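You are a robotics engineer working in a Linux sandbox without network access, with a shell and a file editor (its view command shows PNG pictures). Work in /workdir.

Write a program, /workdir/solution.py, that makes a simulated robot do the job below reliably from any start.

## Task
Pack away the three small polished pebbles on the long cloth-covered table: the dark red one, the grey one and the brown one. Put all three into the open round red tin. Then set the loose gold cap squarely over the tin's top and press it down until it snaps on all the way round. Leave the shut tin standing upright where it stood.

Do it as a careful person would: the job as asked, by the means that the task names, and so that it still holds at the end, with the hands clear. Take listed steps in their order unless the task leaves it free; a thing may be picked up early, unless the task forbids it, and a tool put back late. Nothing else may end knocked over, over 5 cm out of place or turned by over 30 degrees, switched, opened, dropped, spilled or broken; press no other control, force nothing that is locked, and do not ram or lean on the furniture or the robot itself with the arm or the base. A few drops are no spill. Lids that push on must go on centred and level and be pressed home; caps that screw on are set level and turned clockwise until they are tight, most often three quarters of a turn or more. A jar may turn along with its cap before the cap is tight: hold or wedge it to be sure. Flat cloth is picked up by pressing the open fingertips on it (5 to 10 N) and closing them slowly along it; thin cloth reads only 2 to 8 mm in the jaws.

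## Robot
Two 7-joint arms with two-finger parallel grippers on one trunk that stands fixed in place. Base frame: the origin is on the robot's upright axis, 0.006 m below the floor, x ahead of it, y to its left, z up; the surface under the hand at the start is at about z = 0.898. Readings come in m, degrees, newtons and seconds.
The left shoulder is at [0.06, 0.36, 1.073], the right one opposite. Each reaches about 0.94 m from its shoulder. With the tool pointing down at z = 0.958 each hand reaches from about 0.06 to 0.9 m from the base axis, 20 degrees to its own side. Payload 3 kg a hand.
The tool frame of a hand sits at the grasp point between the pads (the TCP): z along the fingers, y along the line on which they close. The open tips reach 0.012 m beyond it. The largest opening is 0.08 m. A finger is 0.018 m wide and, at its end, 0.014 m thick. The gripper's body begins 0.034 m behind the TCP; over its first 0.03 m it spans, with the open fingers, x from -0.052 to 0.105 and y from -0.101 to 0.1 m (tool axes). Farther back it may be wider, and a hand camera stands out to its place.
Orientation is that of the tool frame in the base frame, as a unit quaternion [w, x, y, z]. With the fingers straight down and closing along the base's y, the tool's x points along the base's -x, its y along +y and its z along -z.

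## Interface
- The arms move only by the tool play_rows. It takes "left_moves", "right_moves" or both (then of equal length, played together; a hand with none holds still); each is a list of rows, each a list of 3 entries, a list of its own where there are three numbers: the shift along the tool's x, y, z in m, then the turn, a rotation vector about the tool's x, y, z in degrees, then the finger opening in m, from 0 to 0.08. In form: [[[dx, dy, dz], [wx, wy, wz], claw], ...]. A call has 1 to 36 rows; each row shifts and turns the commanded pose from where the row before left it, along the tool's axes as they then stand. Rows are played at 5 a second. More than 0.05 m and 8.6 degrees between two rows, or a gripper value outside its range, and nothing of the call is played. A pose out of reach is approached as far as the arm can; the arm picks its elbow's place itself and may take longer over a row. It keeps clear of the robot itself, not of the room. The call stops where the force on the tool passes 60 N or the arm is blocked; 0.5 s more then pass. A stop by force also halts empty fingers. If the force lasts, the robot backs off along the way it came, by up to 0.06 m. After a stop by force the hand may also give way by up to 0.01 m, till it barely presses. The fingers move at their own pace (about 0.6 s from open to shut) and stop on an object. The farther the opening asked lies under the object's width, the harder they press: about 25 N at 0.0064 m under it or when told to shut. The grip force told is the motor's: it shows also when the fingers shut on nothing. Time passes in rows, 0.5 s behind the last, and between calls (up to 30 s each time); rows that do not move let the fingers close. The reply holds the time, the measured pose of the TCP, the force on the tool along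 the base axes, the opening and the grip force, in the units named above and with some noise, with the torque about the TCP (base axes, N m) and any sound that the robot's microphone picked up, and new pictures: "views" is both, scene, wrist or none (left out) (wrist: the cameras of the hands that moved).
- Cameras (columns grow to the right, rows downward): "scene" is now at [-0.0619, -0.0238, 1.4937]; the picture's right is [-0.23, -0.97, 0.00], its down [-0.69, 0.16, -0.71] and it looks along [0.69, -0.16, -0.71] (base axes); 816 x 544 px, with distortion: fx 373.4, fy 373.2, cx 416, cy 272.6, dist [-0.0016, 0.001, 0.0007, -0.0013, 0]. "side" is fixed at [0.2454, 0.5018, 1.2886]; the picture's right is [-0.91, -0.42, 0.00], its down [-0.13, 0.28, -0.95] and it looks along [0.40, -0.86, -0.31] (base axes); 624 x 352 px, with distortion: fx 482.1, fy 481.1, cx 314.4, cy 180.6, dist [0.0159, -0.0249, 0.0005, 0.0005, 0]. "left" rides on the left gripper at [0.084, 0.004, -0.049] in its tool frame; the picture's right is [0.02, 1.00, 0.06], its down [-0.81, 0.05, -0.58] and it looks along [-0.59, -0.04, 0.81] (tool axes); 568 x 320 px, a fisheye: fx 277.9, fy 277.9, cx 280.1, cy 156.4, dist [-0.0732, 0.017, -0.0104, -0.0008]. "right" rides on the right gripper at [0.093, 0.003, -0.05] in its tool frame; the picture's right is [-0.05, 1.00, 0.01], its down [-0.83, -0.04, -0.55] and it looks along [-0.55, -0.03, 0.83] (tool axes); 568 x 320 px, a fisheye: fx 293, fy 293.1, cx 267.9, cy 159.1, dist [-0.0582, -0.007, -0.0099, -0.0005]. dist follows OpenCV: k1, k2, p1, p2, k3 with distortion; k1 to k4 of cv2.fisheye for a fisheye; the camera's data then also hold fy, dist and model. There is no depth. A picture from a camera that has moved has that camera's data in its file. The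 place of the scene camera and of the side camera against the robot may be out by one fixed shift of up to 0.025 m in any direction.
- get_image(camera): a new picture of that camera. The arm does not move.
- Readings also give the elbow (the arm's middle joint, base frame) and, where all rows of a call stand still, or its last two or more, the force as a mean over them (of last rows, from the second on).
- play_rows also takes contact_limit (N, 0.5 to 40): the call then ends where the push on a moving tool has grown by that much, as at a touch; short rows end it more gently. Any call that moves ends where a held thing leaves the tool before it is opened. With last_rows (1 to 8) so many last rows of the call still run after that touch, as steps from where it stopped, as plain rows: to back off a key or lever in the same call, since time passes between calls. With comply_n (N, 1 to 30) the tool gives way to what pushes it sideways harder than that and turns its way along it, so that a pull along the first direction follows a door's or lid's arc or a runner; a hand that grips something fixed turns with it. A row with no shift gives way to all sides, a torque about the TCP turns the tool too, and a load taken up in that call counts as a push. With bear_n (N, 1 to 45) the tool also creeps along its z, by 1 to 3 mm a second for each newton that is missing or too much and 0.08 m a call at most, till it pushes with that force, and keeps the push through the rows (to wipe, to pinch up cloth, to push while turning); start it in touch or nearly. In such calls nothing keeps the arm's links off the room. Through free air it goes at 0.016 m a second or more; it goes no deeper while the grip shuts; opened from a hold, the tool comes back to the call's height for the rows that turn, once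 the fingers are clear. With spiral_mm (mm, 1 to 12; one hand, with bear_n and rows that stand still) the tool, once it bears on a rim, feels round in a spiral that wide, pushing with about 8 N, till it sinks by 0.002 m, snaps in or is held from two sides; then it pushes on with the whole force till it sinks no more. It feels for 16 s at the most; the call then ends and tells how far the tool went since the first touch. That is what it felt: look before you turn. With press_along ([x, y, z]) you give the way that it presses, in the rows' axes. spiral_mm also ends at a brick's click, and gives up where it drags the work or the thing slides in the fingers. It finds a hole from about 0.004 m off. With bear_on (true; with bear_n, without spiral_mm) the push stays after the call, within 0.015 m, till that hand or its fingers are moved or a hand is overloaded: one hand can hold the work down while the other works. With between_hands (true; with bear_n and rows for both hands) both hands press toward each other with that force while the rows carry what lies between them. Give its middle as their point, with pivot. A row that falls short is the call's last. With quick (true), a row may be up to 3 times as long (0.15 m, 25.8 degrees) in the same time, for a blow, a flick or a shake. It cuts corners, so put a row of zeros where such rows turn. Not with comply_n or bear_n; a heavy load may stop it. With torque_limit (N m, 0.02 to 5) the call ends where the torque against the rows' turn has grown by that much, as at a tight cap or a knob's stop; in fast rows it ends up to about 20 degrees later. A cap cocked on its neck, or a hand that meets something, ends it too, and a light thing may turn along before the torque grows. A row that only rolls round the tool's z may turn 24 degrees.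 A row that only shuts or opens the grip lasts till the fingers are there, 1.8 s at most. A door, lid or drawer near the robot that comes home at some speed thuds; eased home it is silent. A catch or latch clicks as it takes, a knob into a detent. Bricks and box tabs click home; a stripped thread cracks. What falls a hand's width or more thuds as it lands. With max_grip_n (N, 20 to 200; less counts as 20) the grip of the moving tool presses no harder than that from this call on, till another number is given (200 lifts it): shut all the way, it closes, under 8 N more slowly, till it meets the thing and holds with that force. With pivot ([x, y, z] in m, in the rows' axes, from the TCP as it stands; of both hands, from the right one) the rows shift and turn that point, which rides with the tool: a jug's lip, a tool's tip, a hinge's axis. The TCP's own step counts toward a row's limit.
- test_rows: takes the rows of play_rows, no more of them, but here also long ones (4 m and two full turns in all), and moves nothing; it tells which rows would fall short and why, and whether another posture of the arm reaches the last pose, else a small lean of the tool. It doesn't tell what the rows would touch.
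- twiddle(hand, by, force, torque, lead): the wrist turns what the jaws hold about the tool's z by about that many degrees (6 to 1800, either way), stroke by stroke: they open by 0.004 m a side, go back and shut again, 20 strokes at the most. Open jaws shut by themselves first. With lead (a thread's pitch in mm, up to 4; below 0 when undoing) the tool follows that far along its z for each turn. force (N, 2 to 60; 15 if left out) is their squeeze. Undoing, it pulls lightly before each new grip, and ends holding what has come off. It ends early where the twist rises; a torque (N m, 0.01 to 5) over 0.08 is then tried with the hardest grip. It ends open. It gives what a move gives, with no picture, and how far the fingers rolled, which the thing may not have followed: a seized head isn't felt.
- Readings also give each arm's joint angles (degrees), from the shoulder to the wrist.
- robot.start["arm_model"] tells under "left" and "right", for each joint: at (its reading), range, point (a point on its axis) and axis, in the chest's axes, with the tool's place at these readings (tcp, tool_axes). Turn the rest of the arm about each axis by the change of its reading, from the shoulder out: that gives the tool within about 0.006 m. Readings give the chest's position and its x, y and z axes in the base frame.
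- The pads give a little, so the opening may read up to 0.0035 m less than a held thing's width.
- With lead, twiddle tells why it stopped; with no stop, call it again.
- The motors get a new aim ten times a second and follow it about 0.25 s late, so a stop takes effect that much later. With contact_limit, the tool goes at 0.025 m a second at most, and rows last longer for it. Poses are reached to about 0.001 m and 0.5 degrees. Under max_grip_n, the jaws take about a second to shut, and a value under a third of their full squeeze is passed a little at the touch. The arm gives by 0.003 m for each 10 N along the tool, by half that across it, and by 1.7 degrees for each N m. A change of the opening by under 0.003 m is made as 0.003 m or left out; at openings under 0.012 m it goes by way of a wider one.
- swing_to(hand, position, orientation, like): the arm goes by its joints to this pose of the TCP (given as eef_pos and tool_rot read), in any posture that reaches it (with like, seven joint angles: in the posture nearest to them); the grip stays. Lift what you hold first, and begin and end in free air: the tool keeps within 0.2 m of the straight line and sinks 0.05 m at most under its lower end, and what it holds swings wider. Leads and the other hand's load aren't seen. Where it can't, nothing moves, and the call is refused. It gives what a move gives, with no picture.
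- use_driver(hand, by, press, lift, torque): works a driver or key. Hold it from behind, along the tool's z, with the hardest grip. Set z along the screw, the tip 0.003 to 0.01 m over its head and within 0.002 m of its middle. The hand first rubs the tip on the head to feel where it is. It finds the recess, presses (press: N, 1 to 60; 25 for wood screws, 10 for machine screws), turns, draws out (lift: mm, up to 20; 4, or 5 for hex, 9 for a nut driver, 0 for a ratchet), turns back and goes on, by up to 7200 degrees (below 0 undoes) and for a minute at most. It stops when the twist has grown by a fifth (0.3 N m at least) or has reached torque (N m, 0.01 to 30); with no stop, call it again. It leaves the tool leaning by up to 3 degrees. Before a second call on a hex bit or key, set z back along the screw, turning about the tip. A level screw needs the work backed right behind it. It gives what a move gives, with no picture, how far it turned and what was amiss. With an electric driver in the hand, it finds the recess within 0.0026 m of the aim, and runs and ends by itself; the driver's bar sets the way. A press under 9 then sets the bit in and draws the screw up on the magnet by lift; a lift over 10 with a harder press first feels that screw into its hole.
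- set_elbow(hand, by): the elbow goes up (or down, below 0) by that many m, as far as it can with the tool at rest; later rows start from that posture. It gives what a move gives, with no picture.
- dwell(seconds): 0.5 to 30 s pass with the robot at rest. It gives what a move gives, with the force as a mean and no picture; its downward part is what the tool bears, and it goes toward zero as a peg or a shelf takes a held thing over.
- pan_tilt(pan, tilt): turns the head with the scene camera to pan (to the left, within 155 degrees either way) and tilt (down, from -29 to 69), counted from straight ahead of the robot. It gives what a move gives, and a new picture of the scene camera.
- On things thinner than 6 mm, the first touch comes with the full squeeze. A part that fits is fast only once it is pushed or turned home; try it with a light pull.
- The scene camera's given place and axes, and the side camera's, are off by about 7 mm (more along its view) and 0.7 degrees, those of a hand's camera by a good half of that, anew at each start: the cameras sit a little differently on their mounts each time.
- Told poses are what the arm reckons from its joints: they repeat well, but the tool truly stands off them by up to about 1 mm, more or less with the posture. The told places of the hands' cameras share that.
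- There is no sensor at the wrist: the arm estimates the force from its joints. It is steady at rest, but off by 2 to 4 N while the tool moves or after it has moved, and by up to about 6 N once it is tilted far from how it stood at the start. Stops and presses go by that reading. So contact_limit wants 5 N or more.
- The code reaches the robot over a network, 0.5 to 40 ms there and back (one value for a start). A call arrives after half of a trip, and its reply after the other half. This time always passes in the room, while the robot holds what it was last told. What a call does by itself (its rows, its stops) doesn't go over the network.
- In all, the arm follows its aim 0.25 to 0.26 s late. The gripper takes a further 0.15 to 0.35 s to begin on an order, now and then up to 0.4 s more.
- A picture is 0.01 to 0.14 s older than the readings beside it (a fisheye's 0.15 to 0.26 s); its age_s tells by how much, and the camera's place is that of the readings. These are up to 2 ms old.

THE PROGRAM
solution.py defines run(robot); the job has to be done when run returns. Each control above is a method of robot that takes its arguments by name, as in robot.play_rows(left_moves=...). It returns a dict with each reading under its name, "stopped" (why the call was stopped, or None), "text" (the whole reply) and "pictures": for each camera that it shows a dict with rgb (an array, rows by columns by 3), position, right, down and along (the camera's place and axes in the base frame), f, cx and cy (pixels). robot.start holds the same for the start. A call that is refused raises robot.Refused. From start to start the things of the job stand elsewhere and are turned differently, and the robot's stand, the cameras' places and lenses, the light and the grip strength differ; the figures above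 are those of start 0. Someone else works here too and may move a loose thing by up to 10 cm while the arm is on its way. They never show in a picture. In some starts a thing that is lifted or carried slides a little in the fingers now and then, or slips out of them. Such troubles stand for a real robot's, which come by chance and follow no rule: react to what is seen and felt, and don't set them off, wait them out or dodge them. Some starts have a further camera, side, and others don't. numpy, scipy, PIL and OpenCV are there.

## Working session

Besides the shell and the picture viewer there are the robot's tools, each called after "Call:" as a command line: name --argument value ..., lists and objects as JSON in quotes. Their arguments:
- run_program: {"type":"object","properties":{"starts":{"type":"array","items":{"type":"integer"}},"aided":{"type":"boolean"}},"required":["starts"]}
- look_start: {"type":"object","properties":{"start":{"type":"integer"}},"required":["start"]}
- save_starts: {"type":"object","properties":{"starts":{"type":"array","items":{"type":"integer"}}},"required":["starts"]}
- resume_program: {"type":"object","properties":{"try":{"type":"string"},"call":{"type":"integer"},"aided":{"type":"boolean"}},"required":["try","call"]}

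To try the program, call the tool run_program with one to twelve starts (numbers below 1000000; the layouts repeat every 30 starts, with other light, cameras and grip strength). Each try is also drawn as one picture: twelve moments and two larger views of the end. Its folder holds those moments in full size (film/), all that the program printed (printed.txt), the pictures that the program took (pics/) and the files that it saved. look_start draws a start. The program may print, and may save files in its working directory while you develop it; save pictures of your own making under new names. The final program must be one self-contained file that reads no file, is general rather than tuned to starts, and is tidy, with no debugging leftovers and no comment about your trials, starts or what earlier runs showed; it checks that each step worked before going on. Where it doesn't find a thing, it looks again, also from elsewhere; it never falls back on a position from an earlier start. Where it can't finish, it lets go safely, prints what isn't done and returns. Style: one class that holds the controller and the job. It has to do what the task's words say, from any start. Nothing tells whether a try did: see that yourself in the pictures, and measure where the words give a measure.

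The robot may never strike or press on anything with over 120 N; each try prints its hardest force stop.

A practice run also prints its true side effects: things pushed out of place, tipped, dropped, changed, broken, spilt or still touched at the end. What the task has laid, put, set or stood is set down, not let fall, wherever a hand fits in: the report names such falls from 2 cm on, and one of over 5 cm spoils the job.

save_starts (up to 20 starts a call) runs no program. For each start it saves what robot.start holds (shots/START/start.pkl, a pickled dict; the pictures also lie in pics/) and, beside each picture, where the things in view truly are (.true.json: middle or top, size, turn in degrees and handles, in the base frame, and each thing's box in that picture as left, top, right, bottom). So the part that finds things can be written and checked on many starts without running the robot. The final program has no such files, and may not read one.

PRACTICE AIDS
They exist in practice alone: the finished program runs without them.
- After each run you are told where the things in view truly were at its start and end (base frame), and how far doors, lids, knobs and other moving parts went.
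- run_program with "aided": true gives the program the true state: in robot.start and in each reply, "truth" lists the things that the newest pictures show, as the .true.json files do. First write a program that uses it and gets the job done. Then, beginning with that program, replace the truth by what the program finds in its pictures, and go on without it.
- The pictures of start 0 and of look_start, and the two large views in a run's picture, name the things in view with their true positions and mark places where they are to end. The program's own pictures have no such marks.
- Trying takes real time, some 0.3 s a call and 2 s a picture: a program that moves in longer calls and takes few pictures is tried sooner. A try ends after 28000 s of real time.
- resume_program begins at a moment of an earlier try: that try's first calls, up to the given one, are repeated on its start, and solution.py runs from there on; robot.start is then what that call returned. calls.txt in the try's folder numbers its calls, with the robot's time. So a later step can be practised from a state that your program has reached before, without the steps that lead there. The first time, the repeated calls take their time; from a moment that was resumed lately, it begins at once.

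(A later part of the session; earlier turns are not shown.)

```bash
cd /workdir && diff dev/main.py solution.py | head -120; cp dev/main.py solution.py && ./py -m py_compile solution.py; awk 'length>120' solution.py | wc -l; wc -l solution.py
```

```text
710c710
<         """Small round patches amid cloth or paper that are reddish (the dark red and the brown pebble) or grey."""
---
>         """Small round patches on a plain ground that are reddish (the dark red and the brown pebble) or grey."""
715c715,716
<         for kind, layer, share in (("reddish", self.blur(red, 0.8), 0.45), ("grey", pale, 0.65)):
---
>         for kind, layer, share, ground in (("reddish", self.blur(red, 0.8), 0.45, (bare > 0) | (pale > 1.4)),
>                                            ("grey", pale, 0.65, bare)):
726,727c727
<                 neutral = np.interp(np.median(blue[patch]), (0.87, 0.88, 0.96), (0, 0.5, 1))
<                 coloured = 0.45 < tint < 6 if kind == "reddish" else neutral * (tint < 0.45)
---
>                 coloured = 0.45 < tint < 6 if kind == "reddish" else tint < 0.45 and np.median(blue[patch]) > 0.88
730d729
<                     ground = (bare > 0) | (pale > max(1.4, 1.1 * np.median(pale[patch])))
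735c734
<                         score=min(contrast, 1.2) * shape * coloured, alone=alone))
---
>                         score=min(contrast, 1.2) * shape, alone=alone))
754,756c753
<             sharp = min(1, np.sqrt(self.shades(views, patch.top[None, None])[1].sum()) / 700)
<             patch.score = (np.sqrt(patch.score * min(raised, 1) * sharp) * min(1, raised / flat) * patch.alone
<                            * 0.88 ** misses)
---
>             patch.score = np.sqrt(patch.score * min(raised, 1)) * min(1, raised / flat) * patch.alone * 0.88 ** misses
0
1127 solution.py
```

```bash
cd /workdir && sed -n 1,420p solution.py
```

```text
"""Packs three pebbles into a tin and presses the tin's cap on."""
from types import SimpleNamespace

import cv2
import numpy as np
from scipy.optimize import least_squares
from scipy.spatial.transform import Rotation


class PebblePacker:
    """The controller and the job.

    A pose is (x, y, z, yaw, pitch) of the TCP, in m and degrees; its jaws always close level.
    A thing is an upright cylinder: kind, top (the middle of its top), radius, height and up.
    Colours are scaled so that white is neutral and the green cloth has a green channel of 1.
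    A step that did not work raises RuntimeError; the job then looks again and repeats it.
    """

    SIDES = {"left": 1, "right": -1}
    UP = np.array([0.0, 0.0, 1.0])
    OPEN = 0.08
    TIP = 0.012
    FINGER = 0.018
    FIELD = np.array([[0.36, -0.62], [1.08, 0.62]])
    CELL = 0.01
    SURVEY = ((0.46, 0.24, 0.3, 0, -12), (0.6, 0.18, 0.25, 0, -15), (0.6, 0.08, 0.22, 70, 0),
              (0.56, 0.02, 0.17, 0, -10), (0.63, 0.08, 0.24, -140, -20), (0.6, 0.3, 0.27, -110, -30))
    TIN_HEIGHT_PER_RADIUS = 2.68
    CAP_HEIGHT_PER_RADIUS = 0.48
    PEBBLES = {"reddish": 2, "grey": 1}
    PEBBLE_HEIGHT = 0.019
    HARDEST_PRESS = 50.0
    ROUNDS = 16
    REPEATS = 6
    NAMES = {"tin": "tin", "cap": "cap", "reddish": "red or brown pebble", "grey": "grey pebble"}

    def __init__(self, robot):
        self.robot = robot
        self.now = robot.start
        self.arms = {hand: self.read_arm(robot.start["arm_model"][hand]) for hand in self.SIDES}
        self.aim = {hand: self.measured(hand) for hand in self.SIDES}
        self.claw = dict.fromkeys(self.SIDES, self.OPEN)
        self.mount = {hand: np.zeros(6) for hand in self.SIDES}
        self.gain = {}
        self.hand = None
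        self.held = self.hold = None
        self.table = None
        self.table_felt = False
        self.front = self.wall = self.relief = None
        self.tin = self.cap = None
        self.pebbles = []
        self.wanted = dict(self.PEBBLES)
        self.vain_searches = 0
        self.failed, self.missed, self.lost_by_tin, self.setbacks = [], [], [], []
        self.snapped = False

    # ---- Moving the arms

    def read_arm(self, model):
        points = np.array(model["point"])
        along = np.array(model["tool_axes"][2])
        wrist = np.array(model["tcp"]) - points[5]
        turns = np.sort(-np.sign(along @ model["axis"][6]) * np.array(model["range"][6]))
        return SimpleNamespace(
            shoulder=points[1] + self.now["chest position"],
            length=np.linalg.norm(points[3] - points[1]) + np.linalg.norm(points[5] - points[3]),
            hand=wrist @ along, crank=np.linalg.norm(np.cross(wrist, along)), turns=turns)

    @staticmethod
    def axes(pose):
        angles = np.asarray(pose, float)[..., 3:] * (1, -1)
        return Rotation.from_euler("ZY", angles, degrees=True).as_matrix() * (-1, 1, -1)

    @staticmethod
    def placed(pose, place):
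        return np.concatenate([place, pose[3:]])

    @staticmethod
    def at_height(pose, z):
        return np.array([pose[0], pose[1], z, pose[3], pose[4]])

    def measured(self, hand):
        w, x, y, z = self.now[hand + "_tool_rot"]
        return np.array(self.now[hand + "_eef_pos"]), Rotation.from_quat([x, y, z, w]).as_matrix()

    def width(self):
        return self.now[self.hand + "_grip_width"]

    def force(self):
        return np.array(self.now[self.hand + "_contact_force"])

    def bearing(self, hand, place):
        away = np.asarray(place)[..., :2] - self.arms[hand].shoulder[:2]
        return np.degrees(np.arctan2(away[..., 1], away[..., 0]))

    def pose(self, hand=None):
        """The commanded pose, its yaw counted the way the wrist is wound."""
        hand = hand or self.hand
        place, axes = self.aim[hand]
        yaw, pitch, _ = Rotation.from_matrix(axes * (-1, 1, -1)).as_euler("ZYX", degrees=True)
        middle = self.bearing(hand, place) + self.arms[hand].turns.mean()
        return np.array([*place, middle + (yaw - middle + 180) % 360 - 180, -pitch])

    def listen(self, reply):
        """Notes whether the cap was last heard to snap on or to pop off, and passes the reply on."""
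        snap, pop = (str(reply.get("heard")).rfind(sound) for sound in ("snap", "pop"))
        if snap != pop:
            self.snapped = snap > pop
        return reply

    def play(self, rows, **options):
        """Plays rows with the working hand; False if they were stopped."""
        for first in range(0, len(rows), 36):
            self.now = self.listen(self.robot.play_rows(**{self.hand + "_moves": rows[first:first + 36]}, **options))
            if self.now["stopped"]:
                self.aim[self.hand] = self.measured(self.hand)
                break
        if self.held and (self.width() < 0.5 * self.held.radius or "left the tool" in str(self.now["stopped"])):
            lost, self.held = self.held, None
            if self.apart(self.measured(self.hand)[0], self.tin.top) < 0.1:
                self.lost_by_tin.append(lost.kind)
            raise RuntimeError(f"the {self.NAMES[lost.kind]} slipped out of the fingers")
        return not self.now["stopped"]

    def rest(self, count):
        return [[[0, 0, 0], [0, 0, 0], self.claw[self.hand]]] * count

    @staticmethod
    def line(start, end, step=0.03):
        count = int(max(np.linalg.norm((end - start)[:3]) / step, np.linalg.norm((end - start)[3:]) / 7)) + 1
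        return np.linspace(start, end, count + 1)[1:]

    def follow(self, poses, pressing=False, **options):
        """Takes the working hand through the poses; False if it did not get to the last."""
        place, axes = self.aim[self.hand]
        rows = []
        for pose in poses:
            turn = Rotation.from_matrix(axes.T @ self.axes(pose)).as_rotvec(degrees=True)
            turn /= max(1, np.linalg.norm(turn) / 8.5)
            rows.append([((pose[:3] - place) @ axes).tolist(), turn.tolist(), self.claw[self.hand]])
            place, axes = pose[:3], axes @ Rotation.from_rotvec(turn, degrees=True).as_matrix()
        self.aim[self.hand] = place, axes
        if not self.play(rows + self.rest(2), **options):
            return False
        reached, turned = self.measured(self.hand)
        if not pressing and (np.linalg.norm(reached - place) > 0.005 or np.abs(turned - axes).max() > 0.04):
            self.aim[self.hand] = reached, turned
            return False
        return True

    def move(self, pose, step=0.03, **options):
        return self.follow(self.line(self.pose(), np.asarray(pose, float), step), **options)

    def creep(self, pose, step=0.005, limit=6):
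        """A slow move that ends at a touch; False if it did. A stop is a touch if another try gets no farther."""
        for _ in range(4):
            before = self.measured(self.hand)[0]
            if self.move(pose, step, contact_limit=limit):
                return True
            if np.linalg.norm(self.measured(self.hand)[0] - before) < 0.0008:
                break
        return False

    def settle(self, pose):
        """Trims what the joints' friction left between the tool and the pose."""
        for _ in range(4):
            error = self.measured(self.hand)[0] - pose[:3]
            if np.linalg.norm(error[:2]) < 0.0005 and abs(error[2]) < 0.001:
                return
            self.aim[self.hand] = pose[:3] + 0.8 * error, self.aim[self.hand][1]
            self.move(pose)

    def grip(self, opening, **options):
        self.claw[self.hand] = float(min(opening, self.OPEN))
        for _ in range(4):
            before = self.width()
            self.play(self.rest(2), **options)
            if abs(self.width() - self.claw[self.hand]) < 0.001 or abs(self.width() - before) < 0.0005:
                return

    def let_go(self, gap):
        self.held = None
        self.grip(self.width() + gap)

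    # ---- Choosing poses and ways

    def links(self, hand, poses):
        """For each pose: the wrist's place, and the reach that the arm has to spare."""
        arm, along = self.arms[hand], self.axes(poses)[..., 2]
        out = poses[..., :3] - arm.hand * along - arm.shoulder
        across = out - along * (out * along).sum(-1, keepdims=True)
        out = out - arm.crank * across / np.linalg.norm(across, axis=-1, keepdims=True)
        return arm.shoulder + out, arm.length - np.linalg.norm(out, axis=-1)

    def balls(self, hand, poses, opening):
        """Middles and radii of balls that cover the fingers (the first four), hand, camera and forearm."""
        tool = [(0, side * (opening / 2 + y), z, r) for side in (-1, 1)
                for y, z, r in ((0.008, 0.002, 0.01), (0.016, -0.02, 0.014))]
        tool += [(x, y, z, 0.018) for x in (-0.013, 0.013) for z in (-0.052, -0.085)
                 for y in np.linspace(-0.085, 0.085, 9)]
        tool += [(-0.036, 0, -0.066, 0.021), (0.06, 0, -0.085, 0.014), (0.098, 0, -0.061, 0.028),
                 (0, 0, -0.14, 0.06), (0, 0, -0.207, 0.06)]
        tool = np.array(tool)
        wrist = self.links(hand, poses)[0][:, None]
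        forearm = wrist + np.linspace(0, 0.36, 5)[:, None] * (self.arms[hand].shoulder + 0.12 * self.UP - wrist)
        middles = poses[:, None, :3] + tool[:, :3] @ self.axes(poses).transpose(0, 2, 1)
        return np.concatenate([middles, forearm], 1), np.append(tool[:, 3], [0.065] * 5)

    def things(self):
        return [t for t in (self.tin, self.cap, *self.pebbles) if t and t is not self.held]

    def clearance(self, hand, poses, opening, spared=()):
        """For each pose: the least gap to table, wall and things, and how deep it dips into other clutter."""
        middles, radii = self.balls(hand, poses, opening)
        gaps = [(middles[..., 2] - radii - self.table)[:, 4:],
                self.wall[2] - middles[..., :2] @ self.wall[:2] - radii - 0.008]
        for thing in self.things():
            if not any(thing is other for other in spared):
                beside = np.linalg.norm(middles[..., :2] - thing.top[:2], axis=-1) - thing.radius
                above = middles[..., 2] - thing.top[2]
                gaps.append(np.hypot(np.maximum(beside, 0), np.maximum(above, 0)) - radii)
        cells = np.rint((middles[..., :2] - self.FIELD[0]) / self.CELL).astype(int)
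        cells = np.clip(cells, 0, np.array(self.relief.shape) - 1)
        dips = self.table + self.relief[cells[..., 0], cells[..., 1]] - (middles[..., 2] - radii)
        return np.concatenate(gaps, 1).min(1), np.maximum(dips, 0).max(1)

    def tip_depth(self, pitch):
        """How far the lowest edge of the fingertips lies under the TCP."""
        pitch = np.radians(np.abs(pitch))
        return self.TIP * np.cos(pitch) + self.FINGER / 2 * np.sin(pitch)

    def travel_height(self):
        return self.table + (self.tin.height if self.tin else 0.11) + 0.05

    def choices(self, hand, point, opening, spared=(), pitch=None):
        """All poses with the fingertips' lowest edge level with the point, and what speaks against each."""
        low, high = self.arms[hand].turns + (15, -15) + self.bearing(hand, point)
        pitches = np.arange(-45.0, 16, 5) if pitch is None else pitch
        yaw, pitch = (a.ravel() for a in np.meshgrid(np.linspace(low, high, 50), pitches))
        poses = np.column_stack([np.tile(point[:2], (len(yaw), 1)), point[2] + self.tip_depth(pitch), yaw, pitch])
        raised = poses.copy()
        raised[:, 2] = np.maximum(self.travel_height(), poses[:, 2] + 0.02)
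        spare = np.minimum(self.links(hand, poses)[1], self.links(hand, raised)[1])
        gap, dip = self.clearance(hand, poses, opening, spared)
        cost = (np.abs(pitch) / 12 + np.maximum(pitch, 0) / 12 + np.abs(yaw - self.pose(hand)[3]) / 200
                + 1200 * np.maximum(0.055 - spare, 0) ** 2 + 300 * np.maximum(0.015 - gap, 0)
                + 60 * dip + 0.3 * (hand != self.hand))
        for other, failed in self.failed:
            cost += 3 * (other == hand) * np.exp(-(((poses - failed) / (0.04, 0.04, 0.2, 35, 15)) ** 2).sum(1))
        return poses, np.where((spare > 0.004) & (gap > 0.001), cost, np.inf)

    def best_pose(self, hands, point, opening, spared=(), pitch=None):
        options = []
        for hand in hands:
            poses, cost = self.choices(hand, point, opening, spared, pitch)
            options.append((cost.min(), hand, poses[cost.argmin()]))
        cost, hand, pose = min(options, key=lambda option: option[0])
        if np.isinf(cost):
            raise RuntimeError(f"no hand gets to {np.round(point, 3)}")
        return hand, pose

    def plan_grasp(self, thing):
        """Hand, pose and opening to take a thing with, and whether that hand then gets it to the tin."""
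        is_cap = thing.kind == "cap"
        point = np.append(thing.top[:2], max(thing.top[2] - thing.height, self.table) + 0.0025)
        options = []
        for hand in self.SIDES:
            ends, end_cost = self.choices(hand, self.tin.top - 0.01 * is_cap * self.UP, 0.03, (thing, self.tin))
            for opening in (self.OPEN,) if is_cap else (0.052, 0.04):
                poses, cost = self.choices(hand, point, opening, (thing,))
                if is_cap:
                    onward = np.where(poses[:, 4, None] == ends[:, 4], end_cost, np.inf).min(1)
                else:
                    onward = np.full(len(poses), 0.3 * end_cost.min())
                    widths = np.ptp(thing.outline @ self.axes(poses)[:, :2, 1].T, axis=0)
                    cost = cost + 300 * (widths - widths.min()) + 1.0 * (opening < 0.05)
                cost = cost + np.minimum(onward, 9)
                best = cost.argmin()
                options.append((cost[best], hand, poses[best], opening, onward[best] < 9))
        cost, *plan = min(options, key=lambda option: option[0])
        if np.isinf(cost):
            raise RuntimeError(f"no hand gets at the {self.NAMES[thing.kind]}")
        return plan

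    def within_reach(self, pose):
        """The pose, drawn toward the shoulder as far as it has to be."""
        pose = np.array(pose, float)
        for _ in range(40):
            if self.links(self.hand, pose)[1] > 0.003:
                break
            pose[:2] += 0.01 * (self.arms[self.hand].shoulder[:2] - pose[:2])
        return pose

    def rise(self):
        if self.pose()[2] < self.travel_height() - 0.003:
            self.move(self.within_reach(self.at_height(self.pose(), self.travel_height())), 0.02)

    def travel(self, pose):
        """Goes over everything on the table to above the pose; turns in the open if there is no room on the way."""
        self.rise()
        start, end = self.pose(), self.at_height(pose, max(pose[2], self.travel_height()))
        way = self.line(start, end)
        gaps = self.clearance(self.hand, np.vstack([start, way]), self.claw[self.hand])[0]
        if self.links(self.hand, way)[1].min() < 0.003 or gaps.min() < min(0.015, gaps[0], gaps[-1]) - 0.002:
            y = 0.12 * self.SIDES[self.hand]
            edge = (self.front[2] - self.front[1] * y) / self.front[0]
            turn_at = (edge + 0.1, y, self.travel_height() + 0.02)
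            stops = [start, self.placed(start, turn_at), self.placed(end, turn_at), end]
            way = [self.within_reach(p) for a, b in zip(stops, stops[1:]) for p in self.line(a, b)]
        if not self.follow(way):
            self.fail(pose, "the hand did not get where it was sent")

    def fail(self, pose, reason):
        """Gives up a step, and marks its pose so that the next attempt chooses another."""
        self.failed.append((self.hand, pose))
        raise RuntimeError(reason)

    def park(self):
        if self.hand:
            self.rise()
            side = self.SIDES[self.hand]
            if self.pose()[0] > 0.63 or side * self.pose()[1] < 0:
                self.move(self.placed(self.pose(), (0.52, 0.2 * side, self.table + 0.22)), 0.04)
            self.move((0.38, 0.34 * side, self.table + 0.3, 0, 0), 0.04)
            self.hand = None

    def use(self, hand):
        if hand != self.hand:
            self.park()
            self.hand = hand

    def free_spot(self):
        """A point on bare cloth, well away from all things, as near to both shoulders as may be."""
        points = self.grid(self.FIELD, self.CELL, self.table)
        bare = (self.relief == 0) & self.on_table(points)
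        room = self.depth(bare) * self.CELL
        for thing in self.things():
            away = np.linalg.norm(points[..., :2] - thing.top[:2], axis=-1)
            room = np.minimum(room, away - thing.radius - thing.height)
        far = np.max([np.linalg.norm(points - arm.shoulder, axis=-1) for arm in self.arms.values()], 0)
        return points.reshape(-1, 3)[np.argmin(far + 20 * np.maximum(0.07 - room, 0))]

    # ---- Cameras

    def look(self):
        """A picture of the working hand's camera, with its fingers masked."""
        picture = self.listen(self.robot.get_image(camera=self.hand))["pictures"][self.hand]
        axes = Rotation.from_matrix(np.column_stack([picture[k] for k in ("right", "down", "along")])).as_matrix()
        view = SimpleNamespace(
            hand=self.hand, image=picture["rgb"].astype(np.float32), place=np.array(picture["position"]), axes=axes,
            focal=(picture["f"], picture["fy"]), centre=(picture["cx"], picture["cy"]),
            lens=[*picture["dist"][3::-1], 1], clear=np.ones(picture["rgb"].shape[:2], np.float32))
        place, tool = self.measured(self.hand)
        profile = ((-0.004, 0.016), (0.021, 0.016), (0.034, -0.02), (0.034, -0.035), (0.0, -0.035))
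        for side in (-1, 1):
            corners = np.array([(x, side * (self.width() / 2 + y), z) for x in (-0.013, 0.013) for y, z in profile])
            pixels = self.project(view, place + corners @ tool.T, np.pi)
            cv2.fillConvexPoly(view.clear, cv2.convexHull(pixels.astype(np.int32)), 0)
        return view

    def frame(self, view):
        """The camera's place and axes, corrected for how it sits on its mount."""
        error = self.mount[view.hand]
        return view.place + view.axes @ error[:3], view.axes @ Rotation.from_rotvec(error[3:]).as_matrix()

    def project(self, view, points, widest=1.03):
        eye, axes = self.frame(view)
        local = ((points - eye) @ axes).astype(np.float32)
        off = np.hypot(local[..., 0], local[..., 1]) + 1e-9
        angle = np.arctan2(off, local[..., 2])
        bent = np.where(angle < widest, angle * np.polyval(view.lens, np.minimum(angle, 1.15) ** 2), 20)
        return (local[..., :2] * (bent / off)[..., None] * view.focal + view.centre).astype(np.float32)

    def sample(self, view, points):
        """The colours that a view has at a grid of points, and which of the points it shows."""
        pixels = self.project(view, points)
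        colour = cv2.remap(view.image, pixels, None, cv2.INTER_LINEAR, borderMode=cv2.BORDER_REPLICATE)
        return colour * self.gain[view.hand], cv2.remap(view.clear, pixels, None, cv2.INTER_LINEAR) > 0.99

    def detail(self, view, points):
        """Pixels per metre of a level plane at the points."""
        away = self.frame(view)[0] - points
        return view.focal[0] * away[..., 2] / (away ** 2).sum(-1)

    @staticmethod
    def grid(field, step, z):
        x, y = np.meshgrid(*(np.arange(low, high, step) for low, high in zip(*field)), indexing="ij")
        return np.dstack([x, y, np.full_like(x, z)])

    @staticmethod
    def around(point, reach):
        return np.array([point[:2] - reach, point[:2] + reach])

    @staticmethod
    def blur(image, sigma):
        return cv2.GaussianBlur(image.astype(np.float32), (0, 0), sigma)

    def balance(self, views):
        """Sets each camera's colour gains from the white things and the green cloth that it sees."""
        for hand in self.SIDES:
            colours = np.vstack([self.blur(v.image, 1)[::3, ::3].reshape(-1, 3) for v in views if v.hand == hand])
            least, most = colours.min(1), colours.max(1)
            pale = (most < 250) & (least > 0.7 * most)
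            white = np.median(colours[pale & (least > 0.6 * np.percentile(least[pale], 99))], 0)
            colours = colours / white
            green = np.median(colours[self.is_green(colours) & (colours[:, 1] > 0.1), 1])
            self.gain[hand] = (1 / (white * green)).astype(np.float32)

    @staticmethod
    def is_green(colour):
        r, g, b = np.moveaxis(colour, -1, 0)
        return (g > 1.3 * b) & (g > 1.02 * r)

    def is_bare(self, colour):
        return self.is_green(colour) & (colour[..., 1] < 1.8) | (colour[..., :2].max(-1) < 0.8)

    @staticmethod
    def is_cloth(colour):
        r, g, b = np.moveaxis(colour, -1, 0)
        return (r < 1.08 * g + 0.1) & (b < g + 0.3) & (g < 2.3)
```

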